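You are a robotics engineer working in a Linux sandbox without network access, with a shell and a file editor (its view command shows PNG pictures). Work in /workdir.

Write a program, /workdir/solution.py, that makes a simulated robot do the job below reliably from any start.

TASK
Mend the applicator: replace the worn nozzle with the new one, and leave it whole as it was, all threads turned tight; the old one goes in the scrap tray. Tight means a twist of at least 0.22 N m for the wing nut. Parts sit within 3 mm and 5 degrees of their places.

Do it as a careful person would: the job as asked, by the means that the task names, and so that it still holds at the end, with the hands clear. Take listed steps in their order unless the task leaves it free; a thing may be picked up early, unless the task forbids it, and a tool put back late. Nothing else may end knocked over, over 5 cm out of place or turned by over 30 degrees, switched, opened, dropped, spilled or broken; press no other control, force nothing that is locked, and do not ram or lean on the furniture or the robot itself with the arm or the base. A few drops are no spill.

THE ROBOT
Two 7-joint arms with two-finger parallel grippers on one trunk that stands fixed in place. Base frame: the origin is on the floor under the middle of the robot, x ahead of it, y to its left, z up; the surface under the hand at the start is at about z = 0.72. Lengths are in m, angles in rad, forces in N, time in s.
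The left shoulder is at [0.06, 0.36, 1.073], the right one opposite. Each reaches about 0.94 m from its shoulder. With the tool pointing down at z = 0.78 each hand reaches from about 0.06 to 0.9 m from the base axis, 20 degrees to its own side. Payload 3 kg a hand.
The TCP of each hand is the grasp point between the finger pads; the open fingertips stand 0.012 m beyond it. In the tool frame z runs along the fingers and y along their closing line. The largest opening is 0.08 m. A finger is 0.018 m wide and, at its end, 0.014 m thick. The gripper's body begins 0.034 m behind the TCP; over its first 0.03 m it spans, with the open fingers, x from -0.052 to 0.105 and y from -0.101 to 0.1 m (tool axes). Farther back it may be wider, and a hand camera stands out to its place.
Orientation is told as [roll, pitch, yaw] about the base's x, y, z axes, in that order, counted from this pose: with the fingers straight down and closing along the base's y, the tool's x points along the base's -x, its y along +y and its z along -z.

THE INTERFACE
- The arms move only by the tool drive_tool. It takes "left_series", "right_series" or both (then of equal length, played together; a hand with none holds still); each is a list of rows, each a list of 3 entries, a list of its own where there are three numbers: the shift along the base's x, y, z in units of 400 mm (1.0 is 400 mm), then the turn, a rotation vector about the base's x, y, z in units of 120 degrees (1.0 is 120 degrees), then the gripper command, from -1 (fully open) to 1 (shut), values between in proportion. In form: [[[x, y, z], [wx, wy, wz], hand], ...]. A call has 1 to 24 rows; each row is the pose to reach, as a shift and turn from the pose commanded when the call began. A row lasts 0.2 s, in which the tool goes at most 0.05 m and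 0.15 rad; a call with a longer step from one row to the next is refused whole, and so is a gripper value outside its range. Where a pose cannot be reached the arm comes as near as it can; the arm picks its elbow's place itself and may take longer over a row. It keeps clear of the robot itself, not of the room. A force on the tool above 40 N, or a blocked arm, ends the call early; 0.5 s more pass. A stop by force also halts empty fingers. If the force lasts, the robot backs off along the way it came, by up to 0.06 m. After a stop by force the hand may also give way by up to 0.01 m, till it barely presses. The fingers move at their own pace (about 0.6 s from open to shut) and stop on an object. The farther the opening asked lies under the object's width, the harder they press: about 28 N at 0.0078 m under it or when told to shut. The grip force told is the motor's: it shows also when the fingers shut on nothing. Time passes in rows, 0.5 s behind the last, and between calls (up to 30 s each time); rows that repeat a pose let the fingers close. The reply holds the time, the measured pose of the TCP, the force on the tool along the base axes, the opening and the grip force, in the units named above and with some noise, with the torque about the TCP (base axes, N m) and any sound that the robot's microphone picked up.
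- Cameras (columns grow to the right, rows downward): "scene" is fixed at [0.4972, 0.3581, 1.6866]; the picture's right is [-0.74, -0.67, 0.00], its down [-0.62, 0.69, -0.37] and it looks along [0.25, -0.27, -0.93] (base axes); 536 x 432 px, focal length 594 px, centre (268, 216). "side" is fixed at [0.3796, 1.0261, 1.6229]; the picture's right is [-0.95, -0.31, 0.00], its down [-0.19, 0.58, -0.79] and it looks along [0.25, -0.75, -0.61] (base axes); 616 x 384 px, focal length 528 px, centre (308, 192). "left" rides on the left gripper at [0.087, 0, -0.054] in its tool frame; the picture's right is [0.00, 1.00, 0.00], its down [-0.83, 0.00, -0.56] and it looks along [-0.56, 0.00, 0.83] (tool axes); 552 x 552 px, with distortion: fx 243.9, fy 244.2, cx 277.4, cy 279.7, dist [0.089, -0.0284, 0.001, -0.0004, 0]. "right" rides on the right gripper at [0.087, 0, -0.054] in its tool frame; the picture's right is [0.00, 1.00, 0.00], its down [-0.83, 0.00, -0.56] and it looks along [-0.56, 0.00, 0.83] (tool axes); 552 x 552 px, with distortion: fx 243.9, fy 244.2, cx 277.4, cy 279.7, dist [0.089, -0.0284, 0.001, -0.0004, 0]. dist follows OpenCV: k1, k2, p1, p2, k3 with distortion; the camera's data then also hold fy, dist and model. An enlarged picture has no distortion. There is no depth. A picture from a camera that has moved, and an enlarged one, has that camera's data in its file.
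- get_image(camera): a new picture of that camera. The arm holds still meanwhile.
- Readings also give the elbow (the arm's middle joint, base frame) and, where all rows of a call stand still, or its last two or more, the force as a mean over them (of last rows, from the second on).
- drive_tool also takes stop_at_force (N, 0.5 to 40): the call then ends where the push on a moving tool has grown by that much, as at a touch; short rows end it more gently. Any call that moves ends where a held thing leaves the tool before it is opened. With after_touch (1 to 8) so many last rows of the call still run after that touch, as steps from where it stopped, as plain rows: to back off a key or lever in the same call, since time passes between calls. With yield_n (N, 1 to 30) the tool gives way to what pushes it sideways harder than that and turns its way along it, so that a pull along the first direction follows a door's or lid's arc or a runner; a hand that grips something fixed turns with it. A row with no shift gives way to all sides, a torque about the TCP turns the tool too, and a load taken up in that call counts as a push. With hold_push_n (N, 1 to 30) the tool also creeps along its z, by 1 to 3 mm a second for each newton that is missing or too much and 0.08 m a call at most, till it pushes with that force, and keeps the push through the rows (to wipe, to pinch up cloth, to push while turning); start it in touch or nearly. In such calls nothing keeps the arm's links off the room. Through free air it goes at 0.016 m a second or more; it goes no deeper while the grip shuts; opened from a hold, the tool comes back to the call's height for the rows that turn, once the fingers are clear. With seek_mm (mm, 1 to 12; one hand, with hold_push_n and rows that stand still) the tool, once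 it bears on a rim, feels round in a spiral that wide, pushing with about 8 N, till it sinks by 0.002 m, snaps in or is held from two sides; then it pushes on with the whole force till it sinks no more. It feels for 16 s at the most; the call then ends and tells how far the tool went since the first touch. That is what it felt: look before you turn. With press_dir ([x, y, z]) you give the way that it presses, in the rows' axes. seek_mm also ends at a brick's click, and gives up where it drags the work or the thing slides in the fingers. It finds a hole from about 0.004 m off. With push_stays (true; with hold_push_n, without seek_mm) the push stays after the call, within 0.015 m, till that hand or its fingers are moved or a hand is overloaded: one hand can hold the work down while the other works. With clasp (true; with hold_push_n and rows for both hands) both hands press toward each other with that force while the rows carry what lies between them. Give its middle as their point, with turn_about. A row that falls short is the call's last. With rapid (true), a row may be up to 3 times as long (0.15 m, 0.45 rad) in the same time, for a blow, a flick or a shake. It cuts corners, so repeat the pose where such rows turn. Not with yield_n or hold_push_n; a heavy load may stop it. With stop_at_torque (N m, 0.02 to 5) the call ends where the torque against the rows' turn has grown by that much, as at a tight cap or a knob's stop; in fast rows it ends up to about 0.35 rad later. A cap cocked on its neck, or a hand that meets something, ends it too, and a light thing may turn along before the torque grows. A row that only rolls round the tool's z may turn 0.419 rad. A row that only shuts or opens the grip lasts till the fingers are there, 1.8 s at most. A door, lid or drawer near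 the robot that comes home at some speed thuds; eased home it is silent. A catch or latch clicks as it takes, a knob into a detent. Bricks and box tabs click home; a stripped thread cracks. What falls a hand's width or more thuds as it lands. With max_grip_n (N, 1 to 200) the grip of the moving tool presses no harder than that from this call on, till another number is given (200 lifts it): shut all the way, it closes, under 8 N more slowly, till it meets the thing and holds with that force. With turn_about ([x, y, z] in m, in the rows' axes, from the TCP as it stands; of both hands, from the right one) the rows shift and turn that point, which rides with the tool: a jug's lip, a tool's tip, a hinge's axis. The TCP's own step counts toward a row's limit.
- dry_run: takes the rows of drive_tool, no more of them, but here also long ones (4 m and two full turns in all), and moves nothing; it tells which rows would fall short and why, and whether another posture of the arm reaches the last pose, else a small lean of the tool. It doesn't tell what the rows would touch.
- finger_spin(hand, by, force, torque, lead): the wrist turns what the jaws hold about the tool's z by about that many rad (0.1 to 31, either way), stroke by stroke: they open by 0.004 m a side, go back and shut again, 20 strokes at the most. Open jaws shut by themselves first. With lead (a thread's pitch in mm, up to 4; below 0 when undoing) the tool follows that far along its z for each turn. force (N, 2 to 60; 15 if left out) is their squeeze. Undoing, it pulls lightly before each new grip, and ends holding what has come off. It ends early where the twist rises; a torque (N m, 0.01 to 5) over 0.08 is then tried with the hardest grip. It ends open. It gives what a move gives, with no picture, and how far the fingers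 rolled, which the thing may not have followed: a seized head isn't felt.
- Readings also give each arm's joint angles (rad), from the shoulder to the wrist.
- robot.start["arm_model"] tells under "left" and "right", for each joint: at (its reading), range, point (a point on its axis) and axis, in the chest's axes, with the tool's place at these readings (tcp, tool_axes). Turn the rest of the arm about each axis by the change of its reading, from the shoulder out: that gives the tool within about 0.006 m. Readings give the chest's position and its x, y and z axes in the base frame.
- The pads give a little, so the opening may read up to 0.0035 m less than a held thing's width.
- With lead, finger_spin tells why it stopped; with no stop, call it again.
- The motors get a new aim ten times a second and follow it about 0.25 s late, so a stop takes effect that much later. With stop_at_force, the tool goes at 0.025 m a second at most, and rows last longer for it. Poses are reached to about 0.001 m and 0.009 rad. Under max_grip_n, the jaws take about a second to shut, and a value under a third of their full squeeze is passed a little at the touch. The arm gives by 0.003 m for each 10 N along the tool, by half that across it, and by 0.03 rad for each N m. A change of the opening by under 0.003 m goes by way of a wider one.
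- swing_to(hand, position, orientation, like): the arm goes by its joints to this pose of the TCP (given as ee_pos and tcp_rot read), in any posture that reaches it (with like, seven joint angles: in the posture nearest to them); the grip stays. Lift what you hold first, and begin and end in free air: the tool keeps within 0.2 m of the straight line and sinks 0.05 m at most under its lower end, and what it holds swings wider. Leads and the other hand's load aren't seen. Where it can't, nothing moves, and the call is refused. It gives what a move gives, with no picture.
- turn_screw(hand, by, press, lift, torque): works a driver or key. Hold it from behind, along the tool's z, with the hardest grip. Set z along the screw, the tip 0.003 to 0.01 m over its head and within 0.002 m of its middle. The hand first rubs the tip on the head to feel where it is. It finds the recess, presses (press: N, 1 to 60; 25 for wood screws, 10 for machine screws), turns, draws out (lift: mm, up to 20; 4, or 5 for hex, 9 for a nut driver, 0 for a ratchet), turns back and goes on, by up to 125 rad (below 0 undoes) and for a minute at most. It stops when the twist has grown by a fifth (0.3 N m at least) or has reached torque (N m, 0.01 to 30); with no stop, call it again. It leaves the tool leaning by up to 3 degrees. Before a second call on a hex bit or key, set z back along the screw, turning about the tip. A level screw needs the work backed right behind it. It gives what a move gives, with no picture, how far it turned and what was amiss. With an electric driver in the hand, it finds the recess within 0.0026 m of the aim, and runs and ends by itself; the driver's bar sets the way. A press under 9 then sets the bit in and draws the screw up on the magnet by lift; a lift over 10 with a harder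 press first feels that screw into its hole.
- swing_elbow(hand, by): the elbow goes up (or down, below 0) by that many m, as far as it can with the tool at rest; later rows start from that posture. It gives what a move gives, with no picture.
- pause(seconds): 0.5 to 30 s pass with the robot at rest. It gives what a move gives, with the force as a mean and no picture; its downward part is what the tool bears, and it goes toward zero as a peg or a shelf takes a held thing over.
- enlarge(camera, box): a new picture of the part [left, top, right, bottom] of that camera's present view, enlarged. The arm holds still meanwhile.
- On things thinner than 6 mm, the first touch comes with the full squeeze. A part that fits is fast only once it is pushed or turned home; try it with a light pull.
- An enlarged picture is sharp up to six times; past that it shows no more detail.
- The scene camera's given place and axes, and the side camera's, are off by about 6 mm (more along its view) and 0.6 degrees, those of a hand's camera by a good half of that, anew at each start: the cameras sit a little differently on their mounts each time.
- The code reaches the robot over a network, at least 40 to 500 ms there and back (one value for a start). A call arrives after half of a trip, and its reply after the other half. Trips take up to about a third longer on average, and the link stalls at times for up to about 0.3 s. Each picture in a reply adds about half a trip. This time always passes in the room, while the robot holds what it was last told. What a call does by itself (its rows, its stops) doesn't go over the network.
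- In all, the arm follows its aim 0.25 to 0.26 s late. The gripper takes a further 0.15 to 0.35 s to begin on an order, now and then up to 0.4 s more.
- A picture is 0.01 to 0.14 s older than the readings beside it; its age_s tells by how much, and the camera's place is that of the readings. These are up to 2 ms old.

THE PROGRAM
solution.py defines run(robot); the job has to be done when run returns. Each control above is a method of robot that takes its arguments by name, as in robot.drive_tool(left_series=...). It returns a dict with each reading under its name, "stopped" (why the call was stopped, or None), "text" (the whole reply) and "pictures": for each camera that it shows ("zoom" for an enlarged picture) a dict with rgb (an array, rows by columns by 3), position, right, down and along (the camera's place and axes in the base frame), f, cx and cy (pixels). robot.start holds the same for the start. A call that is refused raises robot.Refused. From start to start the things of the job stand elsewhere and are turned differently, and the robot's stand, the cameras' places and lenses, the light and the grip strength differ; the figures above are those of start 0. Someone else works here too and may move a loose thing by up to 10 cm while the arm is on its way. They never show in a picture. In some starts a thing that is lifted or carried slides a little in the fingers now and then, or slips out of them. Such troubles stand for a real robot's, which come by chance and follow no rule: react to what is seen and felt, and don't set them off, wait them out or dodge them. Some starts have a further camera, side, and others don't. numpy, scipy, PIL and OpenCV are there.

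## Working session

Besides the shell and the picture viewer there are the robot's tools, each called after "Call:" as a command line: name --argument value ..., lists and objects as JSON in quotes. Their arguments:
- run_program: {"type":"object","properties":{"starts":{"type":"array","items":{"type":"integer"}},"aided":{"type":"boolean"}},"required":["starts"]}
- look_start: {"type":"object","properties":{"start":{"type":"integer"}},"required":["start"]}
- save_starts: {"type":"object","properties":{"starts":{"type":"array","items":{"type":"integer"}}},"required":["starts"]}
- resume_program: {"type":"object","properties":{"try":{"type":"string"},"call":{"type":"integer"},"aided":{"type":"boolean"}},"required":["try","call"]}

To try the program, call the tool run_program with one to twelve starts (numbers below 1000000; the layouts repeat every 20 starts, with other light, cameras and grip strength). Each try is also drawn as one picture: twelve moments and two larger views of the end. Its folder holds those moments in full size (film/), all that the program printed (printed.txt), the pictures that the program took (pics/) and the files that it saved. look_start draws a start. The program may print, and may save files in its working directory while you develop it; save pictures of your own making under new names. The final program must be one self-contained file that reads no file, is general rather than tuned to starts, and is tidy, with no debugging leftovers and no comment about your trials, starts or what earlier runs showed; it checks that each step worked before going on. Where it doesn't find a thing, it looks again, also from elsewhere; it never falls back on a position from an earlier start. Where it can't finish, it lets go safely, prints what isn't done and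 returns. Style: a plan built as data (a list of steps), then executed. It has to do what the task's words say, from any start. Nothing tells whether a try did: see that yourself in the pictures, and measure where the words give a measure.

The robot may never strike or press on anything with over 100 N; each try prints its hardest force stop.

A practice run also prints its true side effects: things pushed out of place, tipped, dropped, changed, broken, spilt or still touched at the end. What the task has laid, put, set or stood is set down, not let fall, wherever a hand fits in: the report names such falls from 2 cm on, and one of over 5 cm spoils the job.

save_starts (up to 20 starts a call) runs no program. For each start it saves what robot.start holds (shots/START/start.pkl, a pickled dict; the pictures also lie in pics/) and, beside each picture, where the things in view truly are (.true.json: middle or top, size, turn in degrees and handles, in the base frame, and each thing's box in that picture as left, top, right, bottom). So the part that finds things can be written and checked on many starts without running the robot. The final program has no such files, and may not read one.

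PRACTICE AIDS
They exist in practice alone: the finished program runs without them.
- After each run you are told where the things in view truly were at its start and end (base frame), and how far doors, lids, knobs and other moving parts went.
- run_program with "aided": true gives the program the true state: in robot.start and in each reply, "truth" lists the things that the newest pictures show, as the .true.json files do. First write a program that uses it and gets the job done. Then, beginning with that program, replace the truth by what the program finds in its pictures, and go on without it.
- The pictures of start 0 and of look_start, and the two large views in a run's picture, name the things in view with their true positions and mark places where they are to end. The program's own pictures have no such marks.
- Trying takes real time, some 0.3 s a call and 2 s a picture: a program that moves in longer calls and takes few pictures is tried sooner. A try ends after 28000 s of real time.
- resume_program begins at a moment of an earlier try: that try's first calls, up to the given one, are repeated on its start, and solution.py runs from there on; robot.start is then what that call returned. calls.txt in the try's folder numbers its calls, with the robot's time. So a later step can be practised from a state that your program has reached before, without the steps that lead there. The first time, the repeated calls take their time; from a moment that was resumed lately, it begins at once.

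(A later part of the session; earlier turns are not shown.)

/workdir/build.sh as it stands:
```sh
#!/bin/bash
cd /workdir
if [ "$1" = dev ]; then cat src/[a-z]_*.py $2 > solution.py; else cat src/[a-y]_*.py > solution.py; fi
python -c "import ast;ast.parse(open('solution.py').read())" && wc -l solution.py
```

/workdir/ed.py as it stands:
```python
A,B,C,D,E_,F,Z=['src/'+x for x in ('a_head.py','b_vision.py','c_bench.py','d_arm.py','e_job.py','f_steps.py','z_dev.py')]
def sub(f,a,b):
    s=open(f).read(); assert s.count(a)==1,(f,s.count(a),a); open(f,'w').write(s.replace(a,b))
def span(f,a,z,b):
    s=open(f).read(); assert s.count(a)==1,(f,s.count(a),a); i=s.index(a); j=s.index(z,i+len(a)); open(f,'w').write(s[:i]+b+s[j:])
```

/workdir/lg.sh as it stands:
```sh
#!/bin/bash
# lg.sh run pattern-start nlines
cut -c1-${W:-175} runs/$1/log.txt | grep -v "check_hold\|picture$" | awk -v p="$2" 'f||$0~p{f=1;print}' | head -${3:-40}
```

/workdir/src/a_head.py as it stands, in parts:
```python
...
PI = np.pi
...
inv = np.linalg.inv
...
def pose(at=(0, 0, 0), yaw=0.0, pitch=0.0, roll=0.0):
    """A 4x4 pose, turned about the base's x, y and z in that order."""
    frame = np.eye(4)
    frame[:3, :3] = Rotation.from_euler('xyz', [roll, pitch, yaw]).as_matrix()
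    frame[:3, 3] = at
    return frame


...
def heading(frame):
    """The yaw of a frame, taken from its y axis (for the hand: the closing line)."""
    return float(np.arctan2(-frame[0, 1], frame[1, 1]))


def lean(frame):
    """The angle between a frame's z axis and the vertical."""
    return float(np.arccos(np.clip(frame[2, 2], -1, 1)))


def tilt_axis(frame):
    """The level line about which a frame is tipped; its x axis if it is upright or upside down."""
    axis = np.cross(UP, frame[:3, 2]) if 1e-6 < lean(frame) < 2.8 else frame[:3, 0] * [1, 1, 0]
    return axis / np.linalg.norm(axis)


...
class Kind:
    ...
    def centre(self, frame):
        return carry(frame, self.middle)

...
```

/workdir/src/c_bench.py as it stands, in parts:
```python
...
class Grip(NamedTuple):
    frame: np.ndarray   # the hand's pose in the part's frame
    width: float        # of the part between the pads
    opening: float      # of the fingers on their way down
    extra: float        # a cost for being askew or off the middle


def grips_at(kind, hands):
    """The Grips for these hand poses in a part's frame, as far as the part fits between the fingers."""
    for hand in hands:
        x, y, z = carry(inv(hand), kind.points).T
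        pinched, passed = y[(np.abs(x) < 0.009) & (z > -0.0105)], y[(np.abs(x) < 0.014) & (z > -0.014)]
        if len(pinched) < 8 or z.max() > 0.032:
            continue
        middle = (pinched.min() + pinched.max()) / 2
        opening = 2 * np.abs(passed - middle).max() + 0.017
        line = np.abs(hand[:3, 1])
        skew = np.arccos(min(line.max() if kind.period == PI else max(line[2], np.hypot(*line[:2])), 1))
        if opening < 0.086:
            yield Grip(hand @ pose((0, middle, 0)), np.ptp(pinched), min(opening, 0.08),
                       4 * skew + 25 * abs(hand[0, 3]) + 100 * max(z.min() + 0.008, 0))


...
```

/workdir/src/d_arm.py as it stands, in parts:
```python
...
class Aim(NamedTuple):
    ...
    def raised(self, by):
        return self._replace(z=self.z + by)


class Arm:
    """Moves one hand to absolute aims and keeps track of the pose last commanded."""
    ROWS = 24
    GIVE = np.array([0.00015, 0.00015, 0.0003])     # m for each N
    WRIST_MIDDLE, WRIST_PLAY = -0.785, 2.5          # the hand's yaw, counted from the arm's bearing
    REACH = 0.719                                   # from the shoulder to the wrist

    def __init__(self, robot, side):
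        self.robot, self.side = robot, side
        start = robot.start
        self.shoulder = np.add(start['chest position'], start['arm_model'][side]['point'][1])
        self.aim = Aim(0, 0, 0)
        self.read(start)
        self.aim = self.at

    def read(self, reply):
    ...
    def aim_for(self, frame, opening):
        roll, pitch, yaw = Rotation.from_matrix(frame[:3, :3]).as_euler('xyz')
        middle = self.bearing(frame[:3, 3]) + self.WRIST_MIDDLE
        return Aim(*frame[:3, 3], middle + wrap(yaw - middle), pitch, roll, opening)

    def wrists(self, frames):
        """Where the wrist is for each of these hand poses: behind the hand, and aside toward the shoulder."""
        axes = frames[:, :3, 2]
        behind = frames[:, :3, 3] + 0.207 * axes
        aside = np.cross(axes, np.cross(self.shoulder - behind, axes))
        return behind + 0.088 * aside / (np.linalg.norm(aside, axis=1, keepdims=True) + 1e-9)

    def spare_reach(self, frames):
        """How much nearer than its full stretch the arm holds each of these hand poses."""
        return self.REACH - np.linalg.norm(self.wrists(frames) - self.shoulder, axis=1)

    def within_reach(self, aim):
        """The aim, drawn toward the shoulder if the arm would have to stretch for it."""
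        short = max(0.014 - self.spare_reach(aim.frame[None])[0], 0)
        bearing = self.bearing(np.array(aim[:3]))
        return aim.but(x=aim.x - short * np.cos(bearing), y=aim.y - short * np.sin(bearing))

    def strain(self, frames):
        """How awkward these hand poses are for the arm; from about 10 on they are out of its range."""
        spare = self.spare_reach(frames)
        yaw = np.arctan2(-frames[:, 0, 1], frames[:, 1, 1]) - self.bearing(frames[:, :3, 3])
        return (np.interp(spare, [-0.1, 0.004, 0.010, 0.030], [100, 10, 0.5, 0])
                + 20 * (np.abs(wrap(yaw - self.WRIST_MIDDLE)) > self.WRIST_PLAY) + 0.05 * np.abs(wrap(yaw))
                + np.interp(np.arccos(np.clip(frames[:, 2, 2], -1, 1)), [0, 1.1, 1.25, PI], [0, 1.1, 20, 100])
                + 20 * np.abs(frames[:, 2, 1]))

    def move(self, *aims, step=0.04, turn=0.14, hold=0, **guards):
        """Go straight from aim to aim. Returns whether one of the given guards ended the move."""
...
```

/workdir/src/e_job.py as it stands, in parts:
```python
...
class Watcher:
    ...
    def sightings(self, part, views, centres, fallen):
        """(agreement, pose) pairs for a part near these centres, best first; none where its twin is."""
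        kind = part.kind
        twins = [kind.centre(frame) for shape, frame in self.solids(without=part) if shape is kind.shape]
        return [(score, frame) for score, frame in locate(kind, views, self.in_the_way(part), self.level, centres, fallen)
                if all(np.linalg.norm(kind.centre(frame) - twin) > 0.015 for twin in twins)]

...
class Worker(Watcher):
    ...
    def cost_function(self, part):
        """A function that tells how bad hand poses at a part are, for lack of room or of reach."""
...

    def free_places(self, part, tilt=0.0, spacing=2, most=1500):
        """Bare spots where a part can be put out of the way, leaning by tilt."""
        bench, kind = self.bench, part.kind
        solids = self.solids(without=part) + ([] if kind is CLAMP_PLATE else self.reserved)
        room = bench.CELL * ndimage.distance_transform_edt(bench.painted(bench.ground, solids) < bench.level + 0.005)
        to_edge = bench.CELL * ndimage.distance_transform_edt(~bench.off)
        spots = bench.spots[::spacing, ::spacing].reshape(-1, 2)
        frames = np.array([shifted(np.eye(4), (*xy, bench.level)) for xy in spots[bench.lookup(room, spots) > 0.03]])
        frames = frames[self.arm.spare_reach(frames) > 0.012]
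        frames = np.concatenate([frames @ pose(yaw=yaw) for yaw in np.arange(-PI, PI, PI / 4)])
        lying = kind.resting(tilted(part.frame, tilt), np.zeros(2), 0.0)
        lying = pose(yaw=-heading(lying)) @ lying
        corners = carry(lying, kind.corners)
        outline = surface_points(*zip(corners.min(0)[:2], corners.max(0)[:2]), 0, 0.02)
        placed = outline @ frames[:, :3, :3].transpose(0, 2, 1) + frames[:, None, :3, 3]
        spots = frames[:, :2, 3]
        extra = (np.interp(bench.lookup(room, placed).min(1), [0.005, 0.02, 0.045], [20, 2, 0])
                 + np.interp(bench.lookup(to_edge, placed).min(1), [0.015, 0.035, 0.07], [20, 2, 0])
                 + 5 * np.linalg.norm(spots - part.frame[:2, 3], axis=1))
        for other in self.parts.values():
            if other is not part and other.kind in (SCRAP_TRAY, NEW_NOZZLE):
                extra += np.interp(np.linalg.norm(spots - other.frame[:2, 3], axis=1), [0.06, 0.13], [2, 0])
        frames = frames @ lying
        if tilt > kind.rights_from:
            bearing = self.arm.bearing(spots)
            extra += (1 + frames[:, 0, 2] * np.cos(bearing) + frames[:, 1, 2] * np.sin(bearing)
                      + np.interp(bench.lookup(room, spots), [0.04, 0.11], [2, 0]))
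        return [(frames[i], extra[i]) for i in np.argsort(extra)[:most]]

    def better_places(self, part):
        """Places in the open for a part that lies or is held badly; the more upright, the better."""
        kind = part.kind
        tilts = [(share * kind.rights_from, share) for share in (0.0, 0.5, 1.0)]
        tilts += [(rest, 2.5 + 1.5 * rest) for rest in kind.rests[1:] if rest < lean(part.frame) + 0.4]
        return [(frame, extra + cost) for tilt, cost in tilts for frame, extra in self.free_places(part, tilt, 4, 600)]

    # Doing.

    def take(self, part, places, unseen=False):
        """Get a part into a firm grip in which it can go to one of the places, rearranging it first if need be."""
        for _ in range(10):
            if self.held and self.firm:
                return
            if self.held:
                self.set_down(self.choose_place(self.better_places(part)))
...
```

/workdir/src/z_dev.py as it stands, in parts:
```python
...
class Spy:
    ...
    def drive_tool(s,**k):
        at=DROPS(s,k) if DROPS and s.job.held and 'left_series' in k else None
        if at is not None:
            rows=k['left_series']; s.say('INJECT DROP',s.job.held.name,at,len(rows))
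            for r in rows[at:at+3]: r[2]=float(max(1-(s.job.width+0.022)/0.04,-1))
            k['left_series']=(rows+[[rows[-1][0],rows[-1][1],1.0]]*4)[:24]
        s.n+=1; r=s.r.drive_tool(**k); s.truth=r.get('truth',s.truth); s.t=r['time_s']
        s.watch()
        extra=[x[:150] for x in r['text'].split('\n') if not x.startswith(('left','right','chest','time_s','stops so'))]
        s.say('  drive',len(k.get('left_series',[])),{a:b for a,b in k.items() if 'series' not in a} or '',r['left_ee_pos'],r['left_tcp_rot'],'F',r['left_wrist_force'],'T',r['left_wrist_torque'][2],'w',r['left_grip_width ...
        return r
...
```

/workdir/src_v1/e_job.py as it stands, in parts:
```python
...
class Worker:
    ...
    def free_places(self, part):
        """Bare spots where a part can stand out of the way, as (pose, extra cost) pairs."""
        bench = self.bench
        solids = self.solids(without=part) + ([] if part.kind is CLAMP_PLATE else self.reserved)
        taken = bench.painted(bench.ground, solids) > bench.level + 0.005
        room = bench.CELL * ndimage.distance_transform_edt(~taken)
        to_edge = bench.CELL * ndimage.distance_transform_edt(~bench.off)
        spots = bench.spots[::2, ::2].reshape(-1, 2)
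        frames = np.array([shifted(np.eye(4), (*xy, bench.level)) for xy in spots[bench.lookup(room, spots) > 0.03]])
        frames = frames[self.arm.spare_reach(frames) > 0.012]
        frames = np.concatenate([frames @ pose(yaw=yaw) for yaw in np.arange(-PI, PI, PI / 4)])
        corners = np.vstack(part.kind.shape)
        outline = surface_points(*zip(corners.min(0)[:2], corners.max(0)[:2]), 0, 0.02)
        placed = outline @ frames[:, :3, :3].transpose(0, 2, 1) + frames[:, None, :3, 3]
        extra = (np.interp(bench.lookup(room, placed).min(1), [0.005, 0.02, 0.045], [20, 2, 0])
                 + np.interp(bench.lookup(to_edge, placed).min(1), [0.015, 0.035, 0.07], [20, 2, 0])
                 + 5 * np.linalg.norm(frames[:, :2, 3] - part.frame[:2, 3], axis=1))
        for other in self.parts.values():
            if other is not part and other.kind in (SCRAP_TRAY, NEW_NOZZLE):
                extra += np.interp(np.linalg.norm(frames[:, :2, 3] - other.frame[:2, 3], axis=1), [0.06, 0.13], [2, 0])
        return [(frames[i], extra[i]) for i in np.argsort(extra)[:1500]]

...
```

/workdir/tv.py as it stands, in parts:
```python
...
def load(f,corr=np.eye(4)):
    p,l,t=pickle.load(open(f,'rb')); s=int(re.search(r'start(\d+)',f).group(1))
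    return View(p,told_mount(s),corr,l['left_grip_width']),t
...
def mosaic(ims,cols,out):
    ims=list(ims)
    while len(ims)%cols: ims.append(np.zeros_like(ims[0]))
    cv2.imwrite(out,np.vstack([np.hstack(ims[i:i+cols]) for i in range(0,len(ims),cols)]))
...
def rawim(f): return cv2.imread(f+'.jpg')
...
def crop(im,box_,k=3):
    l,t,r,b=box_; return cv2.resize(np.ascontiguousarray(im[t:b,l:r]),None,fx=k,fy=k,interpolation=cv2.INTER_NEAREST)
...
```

```bash
cd /workdir && W=200 ./lg.sh 020_start12 "^.171" 200 | grep -v "drive 16"; python - <<'EOF'
exec(open('tv.py').read())
mosaic([crop(rawim(f'runs/020_start12/v{n:03d}'),(126,126,426,426),2) for n in (85,87,89,91,94,117)],3,'m.png')
EOF
```

```text
[171 513s]   drive 1  [0.63, -0.021, 0.7609] [0.002, -0.004, 0.789] F [-1.0, 0.3, 0.4] T 0.0 w 0.0223 
[172 516s]   drive 24 {'stop_at_force': 4} [0.6301, -0.0205, 0.7468] [0.002, -0.004, 0.789] F [0.0, 0.1, 0.0] T -0.01 w 0.0223 ["stopped in row 9 (left hand): the force on the tool changed by as much 
[173 517s]   drive 1  [0.6301, -0.0205, 0.7468] [0.002, -0.004, 0.789] F [0.0, -0.4, 0.3] T 0.01 w 0.039 
[173 517s] release  left nut at [ 0.6301 -0.0205  0.7411] yaw 134.8 lean 89.9 | err [ 2.1  0.5 12.1] true yaw 48.0 tilt 90   
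[174 519s]   drive 4  [0.6294, -0.0183, 0.8019] [0.0, -0.004, 0.789] F [0.0, -0.7, 0.4] T 0.01 w 0.039 
[175 521s]   drive 6  [0.6304, -0.019, 0.7885] [0.002, -0.004, 0.955] F [0.0, 0.1, 0.4] T 0.02 w 0.0794 
[182 536s] sightings left nut 10.4s [(0.88, [0.628, -0.02, 0.729], 90), (0.86, [0.628, -0.02, 0.73], 90), (0.84, [0.628, -0.02, 0.73], 90), (0.71, [0.626, -0.019, 0.732], 165), (0.7, [0.627, -0.019, 0
[182 536s] examine True left nut at [ 0.6278 -0.0204  0.7293] yaw 137.6 lean 90.0 | err [-0.2  0.6  0.3] true yaw 48.0 tilt 90   
[182 536s] best_move left nut 0.8s cost 4.3 w 0.037 [ 0.623 -0.016  0.737] [-42.0, -24.0, 0.0] -> [ 0.644 -0.018  0.742] [-196.0, 53.0, 0.0] tilt 13
[183 552s]   drive 14  [0.6265, -0.0185, 0.7902] [0.0, -0.211, -2.068] F [0.9, 0.7, 0.0] T -0.03 w 0.0718 
[184 556s]   drive 14  [0.6232, -0.0169, 0.7918] [-0.002, -0.422, -0.739] F [-0.5, -0.6, 0.4] T -0.04 w 0.055 
[185 556s] confirm True left nut at [ 0.627  -0.0199  0.7293] yaw 137.1 lean 90.0 | err [-1.   1.1  0.3] true yaw 48.0 tilt 90 agree 0.90  
[186 558s]   drive 1  [0.6224, -0.0168, 0.7919] [0.0, -0.423, -0.749] F [0.4, -0.1, 0.0] T -0.01 w 0.055 
[187 561s]   drive 11 {'stop_at_force': 5} [0.6219, -0.0162, 0.7369] [0.0, -0.423, -0.749] F [0.2, 0.3, 0.3] T 0.04 w 0.055 
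[188 563s]   drive 1  [0.6225, -0.0156, 0.7365] [-0.001, -0.422, -0.747] F [0.1, 0.0, -0.2] T 0.0 w 0.0378 
[189 565s]   drive 7 {'stop_at_force': 12} [0.6227, -0.0158, 0.7667] [0.0, -0.424, -0.747] F [0.0, -0.2, -0.2] T 0.0 w 0.0378 
[189 565s] best_move left nut 0.1s cost 2.8 w 0.038 [ 0.623 -0.016  0.767] [-43.0, -24.0, -0.0] -> [ 0.645 -0.018  0.742] [-196.0, 53.0, -0.0] tilt 13
[190 570s]   drive 18  [0.6338, -0.017, 0.7931] [0.003, 0.262, -2.084] F [1.2, 1.0, -0.6] T -0.01 w 0.0378 
[191 575s]   drive 18  [0.6446, -0.0184, 0.8218] [-0.007, 0.932, 2.845] F [-0.2, 0.9, -0.4] T -0.06 w 0.0378 
[192 577s]   drive 4  [0.6431, -0.0179, 0.7776] [-0.007, 0.93, 2.845] F [-0.1, 0.3, -0.4] T -0.01 w 0.0378 
[192 577s] check_grip  left nut at [ 0.6485 -0.0197  0.7699] yaw -90.2 lean 12.7 | err [-0.5  0.3  0.9] true yaw -92.0 tilt 12  inhand [ 14.4   0.3 -14.3] 
[193 578s]   drive 1  [0.6443, -0.0188, 0.7692] [-0.007, 0.932, 2.847] F [-0.2, 0.1, 0.1] T -0.02 w 0.0378 
[194 581s]   drive 13 {'stop_at_force': 4} [0.6458, -0.0176, 0.7435] [-0.007, 0.93, 2.847] F [0.4, 0.1, -1.5] T -0.01 w 0.0378 
[195 583s]   drive 12 {'stop_at_force': 4} [0.6457, -0.0187, 0.7432] [-0.005, 0.935, 2.849] F [-0.1, -0.1, 0.4] T 0.01 w 0.0378 ["stopped in row 3 (left hand): the force on the tool changed by as much
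[196 584s]   drive 1  [0.6447, -0.0184, 0.7431] [-0.005, 0.935, 2.849] F [0.4, -0.5, 0.1] T 0.0 w 0.0548 
[196 584s] release  left nut at [ 0.6511 -0.0206  0.7355] yaw -90.1 lean 12.4 | err [ 6.1 -1.6  2.5] true yaw -91.0 tilt 0   
[197 586s]   drive 4  [0.6443, -0.016, 0.7973] [-0.005, 0.935, 2.849] F [0.4, 0.3, 0.4] T -0.02 w 0.0548 
[198 590s]   drive 12  [0.6537, -0.0215, 0.7947] [0.0, 0.0, 2.919] F [0.3, 0.1, -0.9] T -0.01 w 0.0793 
[205 604s] sightings left nut 8.9s [(0.91, [0.645, -0.018, 0.733], 0), (0.91, [0.645, -0.018, 0.733], 0), (0.89, [0.645, -0.018, 0.733], 0), (0.89, [0.645, -0.018, 0.733], 0), (0.88, [0.645, -0.018, 0
[205 604s] examine True left nut at [ 0.6451 -0.0183  0.733 ] yaw -91.6 lean 0.0 | err [0.1 0.7 0. ] true yaw -91.0 tilt 0   
[205 604s] best_move left nut 0.1s cost 0.7 w 0.018 [ 0.645 -0.018  0.739] [-92.0, -0.0, -0.0] -> [ 0.63  -0.01   0.739] [-45.0, 0.0, 0.0] tilt 0
[206 620s]   drive 24  [0.6449, -0.0186, 0.7944] [0.001, 0.005, -1.599] F [-1.0, -0.1, -0.3] T 0.03 w 0.0356 
[207 620s] confirm True left nut at [ 0.6451 -0.0184  0.733 ] yaw -91.2 lean 0.0 | err [0.1 0.6 0. ] true yaw -91.0 tilt 0 agree 0.91  
[208 622s]   drive 1  [0.6449, -0.0185, 0.7944] [-0.002, -0.003, -1.59] F [0.7, 0.1, -0.3] T -0.01 w 0.0356 
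[209 626s]   drive 12 {'stop_at_force': 5} [0.6452, -0.018, 0.7407] [-0.002, -0.003, -1.59] F [0.5, 0.2, 0.3] T 0.02 w 0.0356 
[210 627s]   drive 1  [0.6454, -0.0181, 0.7406] [0.0, -0.003, -1.59] F [-0.2, -0.1, -0.1] T 0.02 w 0.0176 
[212 630s]   drive 7 {'stop_at_force': 12} [0.6461, -0.018, 0.7698] [0.002, 0.003, -1.59] F [-0.5, -0.1, -0.5] T 0.01 w 0.0176 
[212 630s] take  left nut at [ 0.6461 -0.018   0.7623] yaw -91.1 lean 0.2 | err [0.1 1.  0.3] true yaw -91.0 tilt 0  inhand [ -0.   -0.  -20.3] 
[212 630s] best_move left nut 0.1s cost 0.1 w 0.018 [ 0.646 -0.018  0.77 ] [-91.0, 0.0, 0.0] -> [ 0.64  -0.02   0.741] [-90.0, -0.0, -0.0] tilt 0
[213 632s]   drive 3  [0.6408, -0.0193, 0.7659] [0.002, 0.004, -1.571] F [-0.2, -0.1, -1.0] T 0.03 w 0.0176 
[214 634s]   drive 2  [0.6403, -0.0203, 0.7646] [0.002, 0.004, -1.573] F [0.0, 0.2, 0.1] T 0.01 w 0.0176 
[215 634s] check_grip  left nut at [ 0.6395 -0.0196  0.7583] yaw -86.1 lean 0.2 | err [-0.5  1.4  1.3] true yaw -90.0 tilt 0  inhand [ -0.   -0.  -19.4] 
[216 636s]   drive 1  [0.6401, -0.0206, 0.756] [-0.002, -0.004, -1.637] F [0.5, 0.4, -0.8] T 0.0 w 0.0176 
[217 639s]   drive 15 {'stop_at_force': 4} [0.6403, -0.0205, 0.7408] [-0.002, -0.004, -1.637] F [-1.3, -0.4, -0.3] T -0.01 w 0.0176 ["stopped in row 11 (left hand): the force on the tool changed by as
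[218 640s]   drive 1  [0.6391, -0.0202, 0.7405] [-0.002, -0.004, -1.637] F [-0.1, 0.1, -0.2] T 0.03 w 0.0343 
[218 640s] release  left nut at [ 0.6403 -0.0205  0.7342] yaw -89.9 lean 0.3 | err [1.3 0.5 1.2] true yaw -94.0 tilt 0   
[219 642s]   drive 4  [0.6383, -0.0211, 0.7943] [-0.002, -0.004, -1.637] F [0.2, -0.3, 0.7] T -0.02 w 0.0343 
[220 642s] confirm True left nut at [ 0.6389 -0.0206  0.7331] yaw -94.0 lean 0.0 | err [-0.1  0.4  0.1] true yaw -94.0 tilt 0 agree 0.88  
[220 642s] ===== withdraw the hand
[221 647s]   drive 17  [0.5093, 0.3103, 1.0206] [-0.002, -0.002, 0.004] F [0.3, 0.1, 0.0] T 0.01 w 0.0797 
```

View /workdir/m.png

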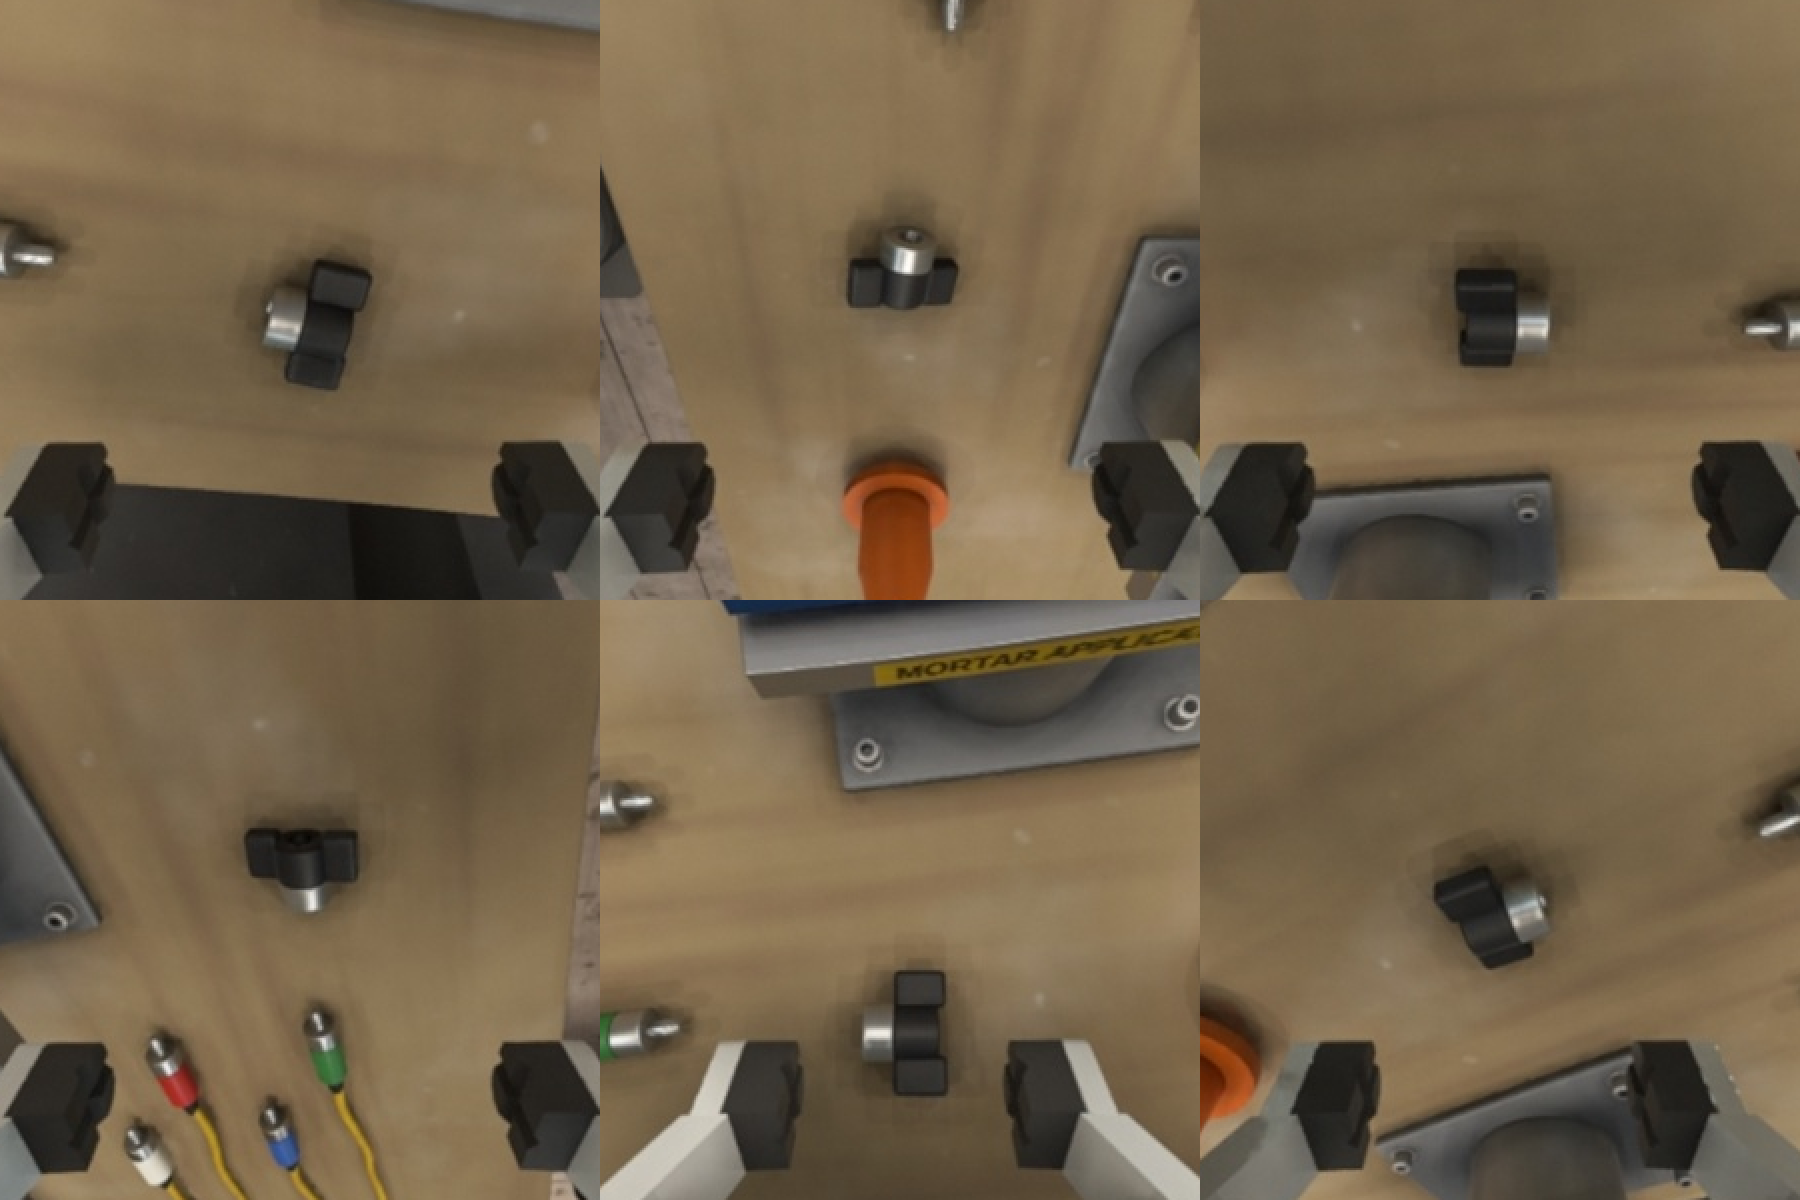

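```bash
cd /workdir && ls runs/020_start12 | grep -v "^v\|^state"; sed -n '94,98p' runs/020_start12/calls.txt | cut -c1-900; python - <<'EOF'
import pickle
d=pickle.load(open('/workdir/shots/12/start.pkl','rb'))
for k,v in d['arm_model']['left'].items(): print(k,v)
EOF
```

```text
calls.txt
film
film.png
log.txt
pics
printed.txt
solution.py
94 276.7 s get_image
95 278.2 s drive_tool
96 281.2 s drive_tool
97 282.8 s drive_tool
98 285.6 s drive_tool
at [0.05376, -0.05253, 0.02356, 2.1958, 0.0014, 0.99833, 0.07662]
range [[-2.86234, 2.86234], [-1.72788, 1.72788], [-2.86234, 2.86234], [0.10472, 3.03687], [-2.86234, 2.86234], [-0.57596, 3.12414], [-3.64774, 2.07694]]
point [[0.06, 0.36, 0.0], [0.06, 0.36, 0.0], [0.0435, 0.3609, 0.3156], [0.1256, 0.3545, 0.3199], [0.492, 0.3264, 0.1812], [0.492, 0.3264, 0.1812], [0.5797, 0.3196, 0.0742]]
axis [[0.0, 0.0, -1.0], [0.0537, 0.9986, 0.0], [0.0524, -0.0028, -0.9986], [0.0771, 0.997, 0.0012], [-0.8381, 0.0642, 0.5417], [0.0764, 0.9971, 0.0001], [0.0, -0.0001, 1.0]]
slides [False, False, False, False, False, False, False]
tcp [0.5797, 0.3196, -0.0258]
tool_axes [[-1.0, -0.0001, 0.0], [-0.0001, 1.0, 0.0001], [0.0, 0.0001, -1.0]]
```

```bash
cd /workdir && python - <<'EOF'
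from ed import *
sub(Z,"""if not x.startswith(('left','right','chest','time_s','stops so'))]""","""if not x.startswith(('left_','right_','chest','time_s','stops so'))]
        if abs(r['left_tcp_rot'][1])>0.3: extra.insert(0,np.round(r['left_joint angles'],2).tolist())""")
EOF
cat > exp/r.py <<'EOF'
RESUME='017_start12/state071'
def EXPERIMENT(job):
    a=job.arm; a.aim=a.at; job.held=None
    print(job.robot.start['text'])
    g=a.aim_for(pose((0.6093,0.2489,0.737),3.011,0.61),0.043)
    a.move(g.raised(0.055))
    print(job.robot.r.dry_run(left_series=[[[0,0,-0.055/0.4],[0,0,0],0]])['text'])
    a.move(g,step=0.005,stop_at_force=5); print(a.stopped,a.at)
    r=job.robot.r.drive_tool(left_series=[[[0,0,-0.005/0.4],[0,0,0],0]]); print(r['text'])
EOF
./build.sh dev exp/r.py
```

```text
1745 solution.py
```

Call:
resume_program --try "020_start12" --call 95 --aided true

```text
start 12: the program crashed; ended at 280 s after 1 calls; force stops 0; side effects: none; picture: runs/021_start12/film.png
truly, at the start (base frame, m): new nozzle middle [0.609, 0.124, 0.75], turned 159.0 degrees; clamp plate middle [0.735, 0.2, 0.794], turned -90.0 degrees; wing nut middle [0.735, 0.256, 0.813], turned -90.0 degrees; wing nut middle [0.735, 0.144, 0.813], turned -90.0 degrees; worn nozzle middle [0.735, 0.2, 0.803], turned -90.0 degrees; scrap top [0.67, -0.148, 0.724], turned -94.0 degrees; green plug middle [0.621, 0.345, 0.727], turned 1.0 degrees; blue plug middle [0.657, 0.405, 0.727], turned 1.0 degrees; red plug middle [0.693, 0.345, 0.727], turned 1.0 degrees; white plug middle [0.729, 0.405, 0.727], turned 1.0 degrees; scrap tray middle [0.67, -0.148, 0.735], turned -94.0 degrees
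truly, at the end (base frame, m): new nozzle middle [0.609, 0.124, 0.75], turned 159.0 degrees; clamp plate middle [0.735, 0.2, 0.794], turned -90.0 degrees; wing nut middle [0.611, 0.249, 0.729], turned -7.0 degrees; wing nut middle [0.735, 0.144, 0.813], turned -90.0 degrees; worn nozzle middle [0.735, 0.2, 0.804], turned -90.0 degrees; scrap top [0.67, -0.148, 0.724], turned -94.0 degrees; green plug middle [0.621, 0.345, 0.727], turned 1.0 degrees; red plug middle [0.693, 0.345, 0.727], turned 1.0 degrees; blue plug middle [0.657, 0.405, 0.727], turned 1.0 degrees; white plug middle [0.729, 0.405, 0.727], turned 1.0 degrees; scrap tray middle [0.67, -0.148, 0.735], turned -94.0 degrees; applicator leaflet middle [1.013, 0.153, 0.853], turned -84.0 degrees
time_s: 277.1
left_ee_pos: [0.6094, 0.2487, 0.792]
left_tcp_rot: [-0.002, 0.611, 3.004]
left_wrist_force: [-1.0, 0.1, -0.6]
left_wrist_torque: [0.01, 0.0, -0.01]
left_grip_width: 0.042
left_grip_force: 0.1
left_joint angles: [0.756, 0.74, -0.661, 2.379, -0.559, -0.572, -2.328]
left_elbow: [0.2876, 0.2197, 1.2625]
right_ee_pos: [0.3484, -0.4999, 1.0524]
right_tcp_rot: [0.0, 0.0, 0.0]
right_wrist_force: [0.9, -0.2, -0.3]
right_wrist_torque: [0.03, 0.01, 0.01]
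right_grip_width: 0.0801
right_grip_force: 0.1
right_joint angles: [-0.087, -0.759, -0.347, 2.766, -0.264, 1.119, -0.225]
right_elbow: [-0.1009, -0.3727, 1.3531]
left joints allow a turn about the tool's z of: [1.396, -5.76]
chest position: [-0.0, -0.0002, 1.0729]
chest axes: [[1.0, 0.0, 0.0], [0.0, 1.0, 0.0002], [0.0, -0.0002, 1.0]]
Traceback (most recent call last):
  File "solution.py", line 1732, in run
    job=Job(spy); EXPERIMENT(job); return
                  ~~~~~~~~~~^^^^^
  File "solution.py", line 1742, in EXPERIMENT
    a.move(g.raised(0.055))
    ~~~~~~^^^^^^^^^^^^^^^^^
  File "solution.py", line 744, in move
    raise Trouble(f'a move was stopped ({self.stopped})')
<run_path>.Trouble: a move was stopped (the hand fell short of its aim)
```

```bash
cd /workdir && python - <<'EOF'
from ed import *
sub(D,"    REACH = 0.719                                   # from the shoulder to the wrist\n",
"    UPPER_ARM, FOREARM = 0.3265, 0.3925\n")
sub(D,"self.REACH - np.linalg","self.UPPER_ARM + self.FOREARM - np.linalg")
sub(D,"    def within_reach(self, aim):",'''    def wrist_bend(self, frames):
        """By how much the hand points farther back than the forearm does, the elbow being up."""
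        span = self.wrists(frames) - self.shoulder
        length, out = np.linalg.norm(span, axis=1), np.linalg.norm(span[:, :2], axis=1)
        cosine = (length ** 2 + self.FOREARM ** 2 - self.UPPER_ARM ** 2) / (2 * self.FOREARM * length)
        dip = np.arctan2(-span[:, 2], out) + np.arccos(np.clip(cosine, -1, 1)) + 0.212
        return PI / 2 + np.arctan2((frames[:, :2, 2] * span[:, :2]).sum(1) / out, frames[:, 2, 2]) - dip

    def within_reach(self, aim):''')
sub(D,"""                + 20 * np.abs(frames[:, 2, 1]))""","""                + np.interp(self.wrist_bend(frames), [-0.46, -0.42, -0.25], [20, 1, 0]) + 20 * np.abs(frames[:, 2, 1]))""")
sub(C,"4 * skew + 25 * abs(hand[0, 3]) + 100 * max(z.min() + 0.008, 0))","4 * skew + 3 * line[2] + 25 * abs(hand[0, 3]) + 100 * max(-z.max(), 0))")
sub(C,"    extra: float        # a cost for being askew or off the middle","    extra: float        # a cost for being askew, end to end, off the middle or shallow")
span(E_,"        frames = frames @ lying\n","    def better_places",'''        return [(frames[i] @ lying, extra[i]) for i in np.argsort(extra)[:most]]

    def righting_costs(self, part, frames):
        """How bad it would be to grip a part in each of these like poses so that it can be stood up."""
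        cost, kind, frame = self.cost_function(part), part.kind, frames[0]
        x, y, _ = tilt_axis(frame)
        at = np.append(kind.centre(frame)[:2], max(kind.centre(frame)[2], self.level + 0.018))
        hands = [pose(at, np.arctan2(-x, y), 0.8), pose(at, np.arctan2(x, -y), -0.5)]
        return np.min([cost(frames @ inv(frame) @ hand, 0.06) for hand in hands], axis=0)

''')
span(E_,"        kind = part.kind\n        tilts = [","    # Doing.",'''        kind, places = part.kind, []
        for share in (0.0, 0.5, 1.0):
            places += [(frame, extra + share) for frame, extra in self.free_places(part, share * kind.rights_from, 4)]
        for rest in kind.rests[1:]:
            if rest < lean(part.frame) + 0.4:
                frames, extra = zip(*self.free_places(part, rest, 4))
                places += zip(frames, extra + self.righting_costs(part, np.array(frames)) + 4 + 1.5 * rest)
        return places

''')
sub(E_,"def free_places(self, part, tilt=0.0, spacing=2, most=1500):","def free_places(self, part, tilt=0.0, spacing=2):")
sub(E_,"np.argsort(extra)[:most]]","np.argsort(extra)[:1500]]")
sub(E_,"""        lying = pose(yaw=-heading(lying)) @ lying
""","""        lying = pose(yaw=-np.arctan2(*(tilt_axis(lying) if tilt else lying[:3, 0])[1::-1])) @ lying
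""")
EOF
cat > exp/drops.py <<'EOF'
SKIP=('run the','tighten','try the','inspect')
_done={}
def DROPS(spy,k):
    """drop each step's part once, at a random row of its first long carry"""
    rows=k['left_series']; key=spy.step
    if len(k)>1 or len(rows)<7 or rows[0][2]<0.9 or _done.get(key): return None
    rng=np.random.default_rng(int(abs(spy.start['right_ee_pos'][0])*1e4)+spy.n)
    _done[key]=1
    if rng.random()>PROB: return None
    return int(rng.integers(1,max(len(rows)-3,2)))
PROB=0.6
EOF
./build.sh dev exp/drops.py
```

```text
1762 solution.py
```

Call:
run_program --starts '[7,9,17,18]' --aided true

```text
start 7: the program ran to its end; ended at 687 s after 244 calls; force stops 0; side effects: none; picture: runs/022_start7/film.png
truly, at the start (base frame, m): new nozzle middle [0.609, 0.202, 0.75], turned 147.0 degrees; clamp plate middle [0.735, 0.15, 0.794], turned -90.0 degrees; wing nut middle [0.735, 0.206, 0.813], turned -90.0 degrees; wing nut middle [0.735, 0.094, 0.813], turned -90.0 degrees; worn nozzle middle [0.735, 0.15, 0.803], turned -90.0 degrees; scrap top [0.707, -0.003, 0.724], turned 63.0 degrees; scrap tray middle [0.707, -0.003, 0.735], turned 63.0 degrees; green plug middle [0.621, 0.295, 0.727], turned 1.0 degrees; blue plug middle [0.657, 0.355, 0.727], turned 1.0 degrees; red plug middle [0.693, 0.295, 0.727], turned 1.0 degrees; white plug middle [0.729, 0.355, 0.727], turned 1.0 degrees
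truly, at the end (base frame, m): new nozzle middle [0.609, 0.202, 0.75], turned 147.0 degrees; clamp plate middle [0.735, 0.15, 0.794], turned -90.0 degrees; wing nut middle [0.724, 0.195, 0.813], turned -86.0 degrees; wing nut middle [0.735, 0.094, 0.813], turned -90.0 degrees; worn nozzle middle [0.735, 0.15, 0.804], turned -90.0 degrees; scrap top [0.707, -0.003, 0.724], turned 63.0 degrees; green plug middle [0.621, 0.295, 0.727], turned 1.0 degrees; blue plug middle [0.657, 0.355, 0.727], turned 1.0 degrees; red plug middle [0.693, 0.295, 0.727], turned 1.0 degrees; white plug middle [0.729, 0.355, 0.727], turned 1.0 degrees
unscrew the left nut and put it aside: the left nut slipped out of the fingers
unscrew the left nut and put it aside: a move was stopped (the hand fell short of its aim)
unscrew the left nut and put it aside: a move was stopped (the hand fell short of its aim)
unscrew the left nut and put it aside: a move was stopped (the hand fell short of its aim)
unscrew the left nut and put it aside: a move was stopped (the hand fell short of its aim)
unscrew the left nut and put it aside: a move was stopped (the hand fell short of its aim)
unscrew the left nut and put it aside: a move was stopped (the hand fell short of its aim)
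NOT DONE: unscrew the left nut and put it aside; unscrew the right nut and put it aside; put the clamp plate aside; put the worn nozzle in the scrap tray; fit the new nozzle; fit the clamp plate; start the left nut on its stud; run the left nut down; start the right nut on its stud; run the right nut down; tighten the right nut; tighten the left nut; try the right nut again; inspect the applicator; look into the scrap tray

start 9: the program ran to its end; ended at 2522 s after 1117 calls; force stops 0; side effects: none; picture: runs/022_start9/film.png
truly, at the start (base frame, m): new nozzle middle [0.595, 0.207, 0.75], turned 135.0 degrees; clamp plate middle [0.735, 0.2, 0.794], turned -90.0 degrees; wing nut middle [0.735, 0.256, 0.813], turned -90.0 degrees; wing nut middle [0.735, 0.144, 0.813], turned -90.0 degrees; worn nozzle middle [0.735, 0.2, 0.803], turned -90.0 degrees; scrap top [0.714, -0.054, 0.724], turned -55.0 degrees; green plug middle [0.621, 0.345, 0.727], turned 1.0 degrees; scrap tray middle [0.714, -0.054, 0.735], turned -55.0 degrees; blue plug middle [0.657, 0.405, 0.727], turned 1.0 degrees; red plug middle [0.693, 0.345, 0.727], turned 1.0 degrees
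truly, at the end (base frame, m): new nozzle middle [0.735, 0.2, 0.803], turned -103.0 degrees; clamp plate middle [0.611, 0.1, 0.726], turned -91.0 degrees; wing nut middle [0.6, -0.12, 0.733], turned -66.0 degrees; wing nut middle [0.761, 0.339, 0.733], turned -157.0 degrees; worn nozzle middle [0.715, -0.056, 0.754], turned -75.0 degrees; scrap top [0.714, -0.054, 0.724], turned -55.0 degrees; green plug middle [0.621, 0.345, 0.727], turned 1.0 degrees; blue plug middle [0.657, 0.405, 0.727], turned 1.0 degrees; red plug middle [0.693, 0.345, 0.727], turned 1.0 degrees; white plug middle [0.729, 0.405, 0.727], turned 1.0 degrees
put the clamp plate aside: the clamp plate slipped out of the fingers
fit the new nozzle: the new nozzle slipped out of the fingers
fit the clamp plate: the clamp plate slipped out of the fingers
put the clamp plate aside: the clamp plate cannot be got into a firm grip
put the clamp plate aside: the clamp plate cannot be got into a firm grip
put the clamp plate aside: the clamp plate cannot be got into a firm grip
put the clamp plate aside: the clamp plate cannot be got into a firm grip
put the clamp plate aside: the clamp plate cannot be got into a firm grip
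put the clamp plate aside: the clamp plate cannot be got into a firm grip
put the clamp plate aside: the clamp plate cannot be got into a firm grip
NOT DONE: fit the clamp plate; start the left nut on its stud; run the left nut down; start the right nut on its stud; run the right nut down; tighten the right nut; tighten the left nut; try the right nut again; inspect the applicator; look into the scrap tray

start 17: the program ran to its end; ended at 4329 s after 1217 calls; force stops 1, the hardest at 40 N; side effects: none; picture: runs/022_start17/film.png
truly, at the start (base frame, m): new nozzle middle [0.611, 0.075, 0.75], turned -125.0 degrees; clamp plate middle [0.735, 0.2, 0.794], turned -90.0 degrees; wing nut middle [0.735, 0.256, 0.813], turned -90.0 degrees; wing nut middle [0.735, 0.144, 0.813], turned -90.0 degrees; worn nozzle middle [0.735, 0.2, 0.803], turned -90.0 degrees; scrap top [0.715, -0.156, 0.724], turned -90.0 degrees; green plug middle [0.621, 0.345, 0.727], turned 1.0 degrees; blue plug middle [0.657, 0.405, 0.727], turned 1.0 degrees; red plug middle [0.693, 0.345, 0.727], turned 1.0 degrees; white plug middle [0.729, 0.405, 0.727], turned 1.0 degrees; scrap tray middle [0.715, -0.156, 0.735], turned -90.0 degrees
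truly, at the end (base frame, m): new nozzle middle [0.611, 0.075, 0.75], turned -125.0 degrees; clamp plate middle [0.735, 0.2, 0.794], turned -90.0 degrees; wing nut middle [0.621, 0.26, 0.733], turned -22.0 degrees; wing nut middle [0.735, 0.144, 0.82], turned 81.0 degrees; worn nozzle middle [0.735, 0.2, 0.803], turned -90.0 degrees; scrap top [0.715, -0.156, 0.724], turned -90.0 degrees; green plug middle [0.621, 0.345, 0.727], turned 1.0 degrees; blue plug middle [0.657, 0.405, 0.727], turned 1.0 degrees; red plug middle [0.693, 0.345, 0.727], turned 1.0 degrees; white plug middle [0.729, 0.405, 0.727], turned 1.0 degrees
unscrew the left nut and put it aside: a move was stopped (stopped in row 2 (left hand): the force on the tool passed its limit at 40 N (the readings are from after the stop); the commanded pose is now the measured one)
unscrew the right nut and put it aside: the right nut slipped out of the fingers
unscrew the right nut and put it aside: the right nut is nowhere to be seen
unscrew the right nut and put it aside: the right nut is nowhere to be seen
unscrew the right nut and put it aside: the right nut is nowhere to be seen
unscrew the right nut and put it aside: the right nut is nowhere to be seen
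unscrew the right nut and put it aside: the right nut is nowhere to be seen
unscrew the right nut and put it aside: the right nut is nowhere to be seen
NOT DONE: unscrew the right nut and put it aside; put the clamp plate aside; put the worn nozzle in the scrap tray; fit the new nozzle; fit the clamp plate; start the left nut on its stud; run the left nut down; start the right nut on its stud; run the right nut down; tighten the right nut; tighten the left nut; try the right nut again; inspect the applicator; look into the scrap tray

start 18: the program ran to its end; ended at 1165 s after 388 calls; force stops 0; side effects: none; picture: runs/022_start18/film.png
truly, at the start (base frame, m): new nozzle middle [0.594, -0.058, 0.75], turned -165.0 degrees; clamp plate middle [0.735, 0.2, 0.794], turned -90.0 degrees; wing nut middle [0.735, 0.256, 0.813], turned -90.0 degrees; wing nut middle [0.735, 0.144, 0.813], turned -90.0 degrees; worn nozzle middle [0.735, 0.2, 0.803], turned -90.0 degrees; scrap top [0.745, -0.109, 0.724], turned -80.0 degrees; scrap tray middle [0.745, -0.109, 0.735], turned -80.0 degrees; green plug middle [0.621, 0.345, 0.727], turned 1.0 degrees; blue plug middle [0.657, 0.405, 0.727], turned 1.0 degrees; red plug middle [0.693, 0.345, 0.727], turned 1.0 degrees; white plug middle [0.729, 0.405, 0.727], turned 1.0 degrees
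truly, at the end (base frame, m): new nozzle middle [0.594, -0.058, 0.75], turned -165.0 degrees; clamp plate middle [0.735, 0.2, 0.794], turned -90.0 degrees; wing nut middle [0.634, 0.258, 0.733], turned -11.0 degrees; wing nut middle [0.735, 0.144, 0.813], turned -90.0 degrees; worn nozzle middle [0.735, 0.2, 0.803], turned -90.0 degrees; scrap top [0.745, -0.109, 0.724], turned -80.0 degrees; red plug middle [0.693, 0.345, 0.727], turned 1.0 degrees; white plug middle [0.729, 0.405, 0.727], turned 1.0 degrees
unscrew the left nut and put it aside: the left nut slipped out of the fingers
unscrew the left nut and put it aside: the left nut is nowhere to be seen
unscrew the left nut and put it aside: a move was stopped (the hand fell short of its aim)
unscrew the left nut and put it aside: a move was stopped (the hand fell short of its aim)
unscrew the left nut and put it aside: a move was stopped (the hand fell short of its aim)
unscrew the left nut and put it aside: a move was stopped (the hand fell short of its aim)
unscrew the left nut and put it aside: a move was stopped (the hand fell short of its aim)
NOT DONE: unscrew the left nut and put it aside; unscrew the right nut and put it aside; put the clamp plate aside; put the worn nozzle in the scrap tray; fit the new nozzle; fit the clamp plate; start the left nut on its stud; run the left nut down; start the right nut on its stud; run the right nut down; tighten the right nut; tighten the left nut; try the right nut again; inspect the applicator; look into the scrap tray
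```

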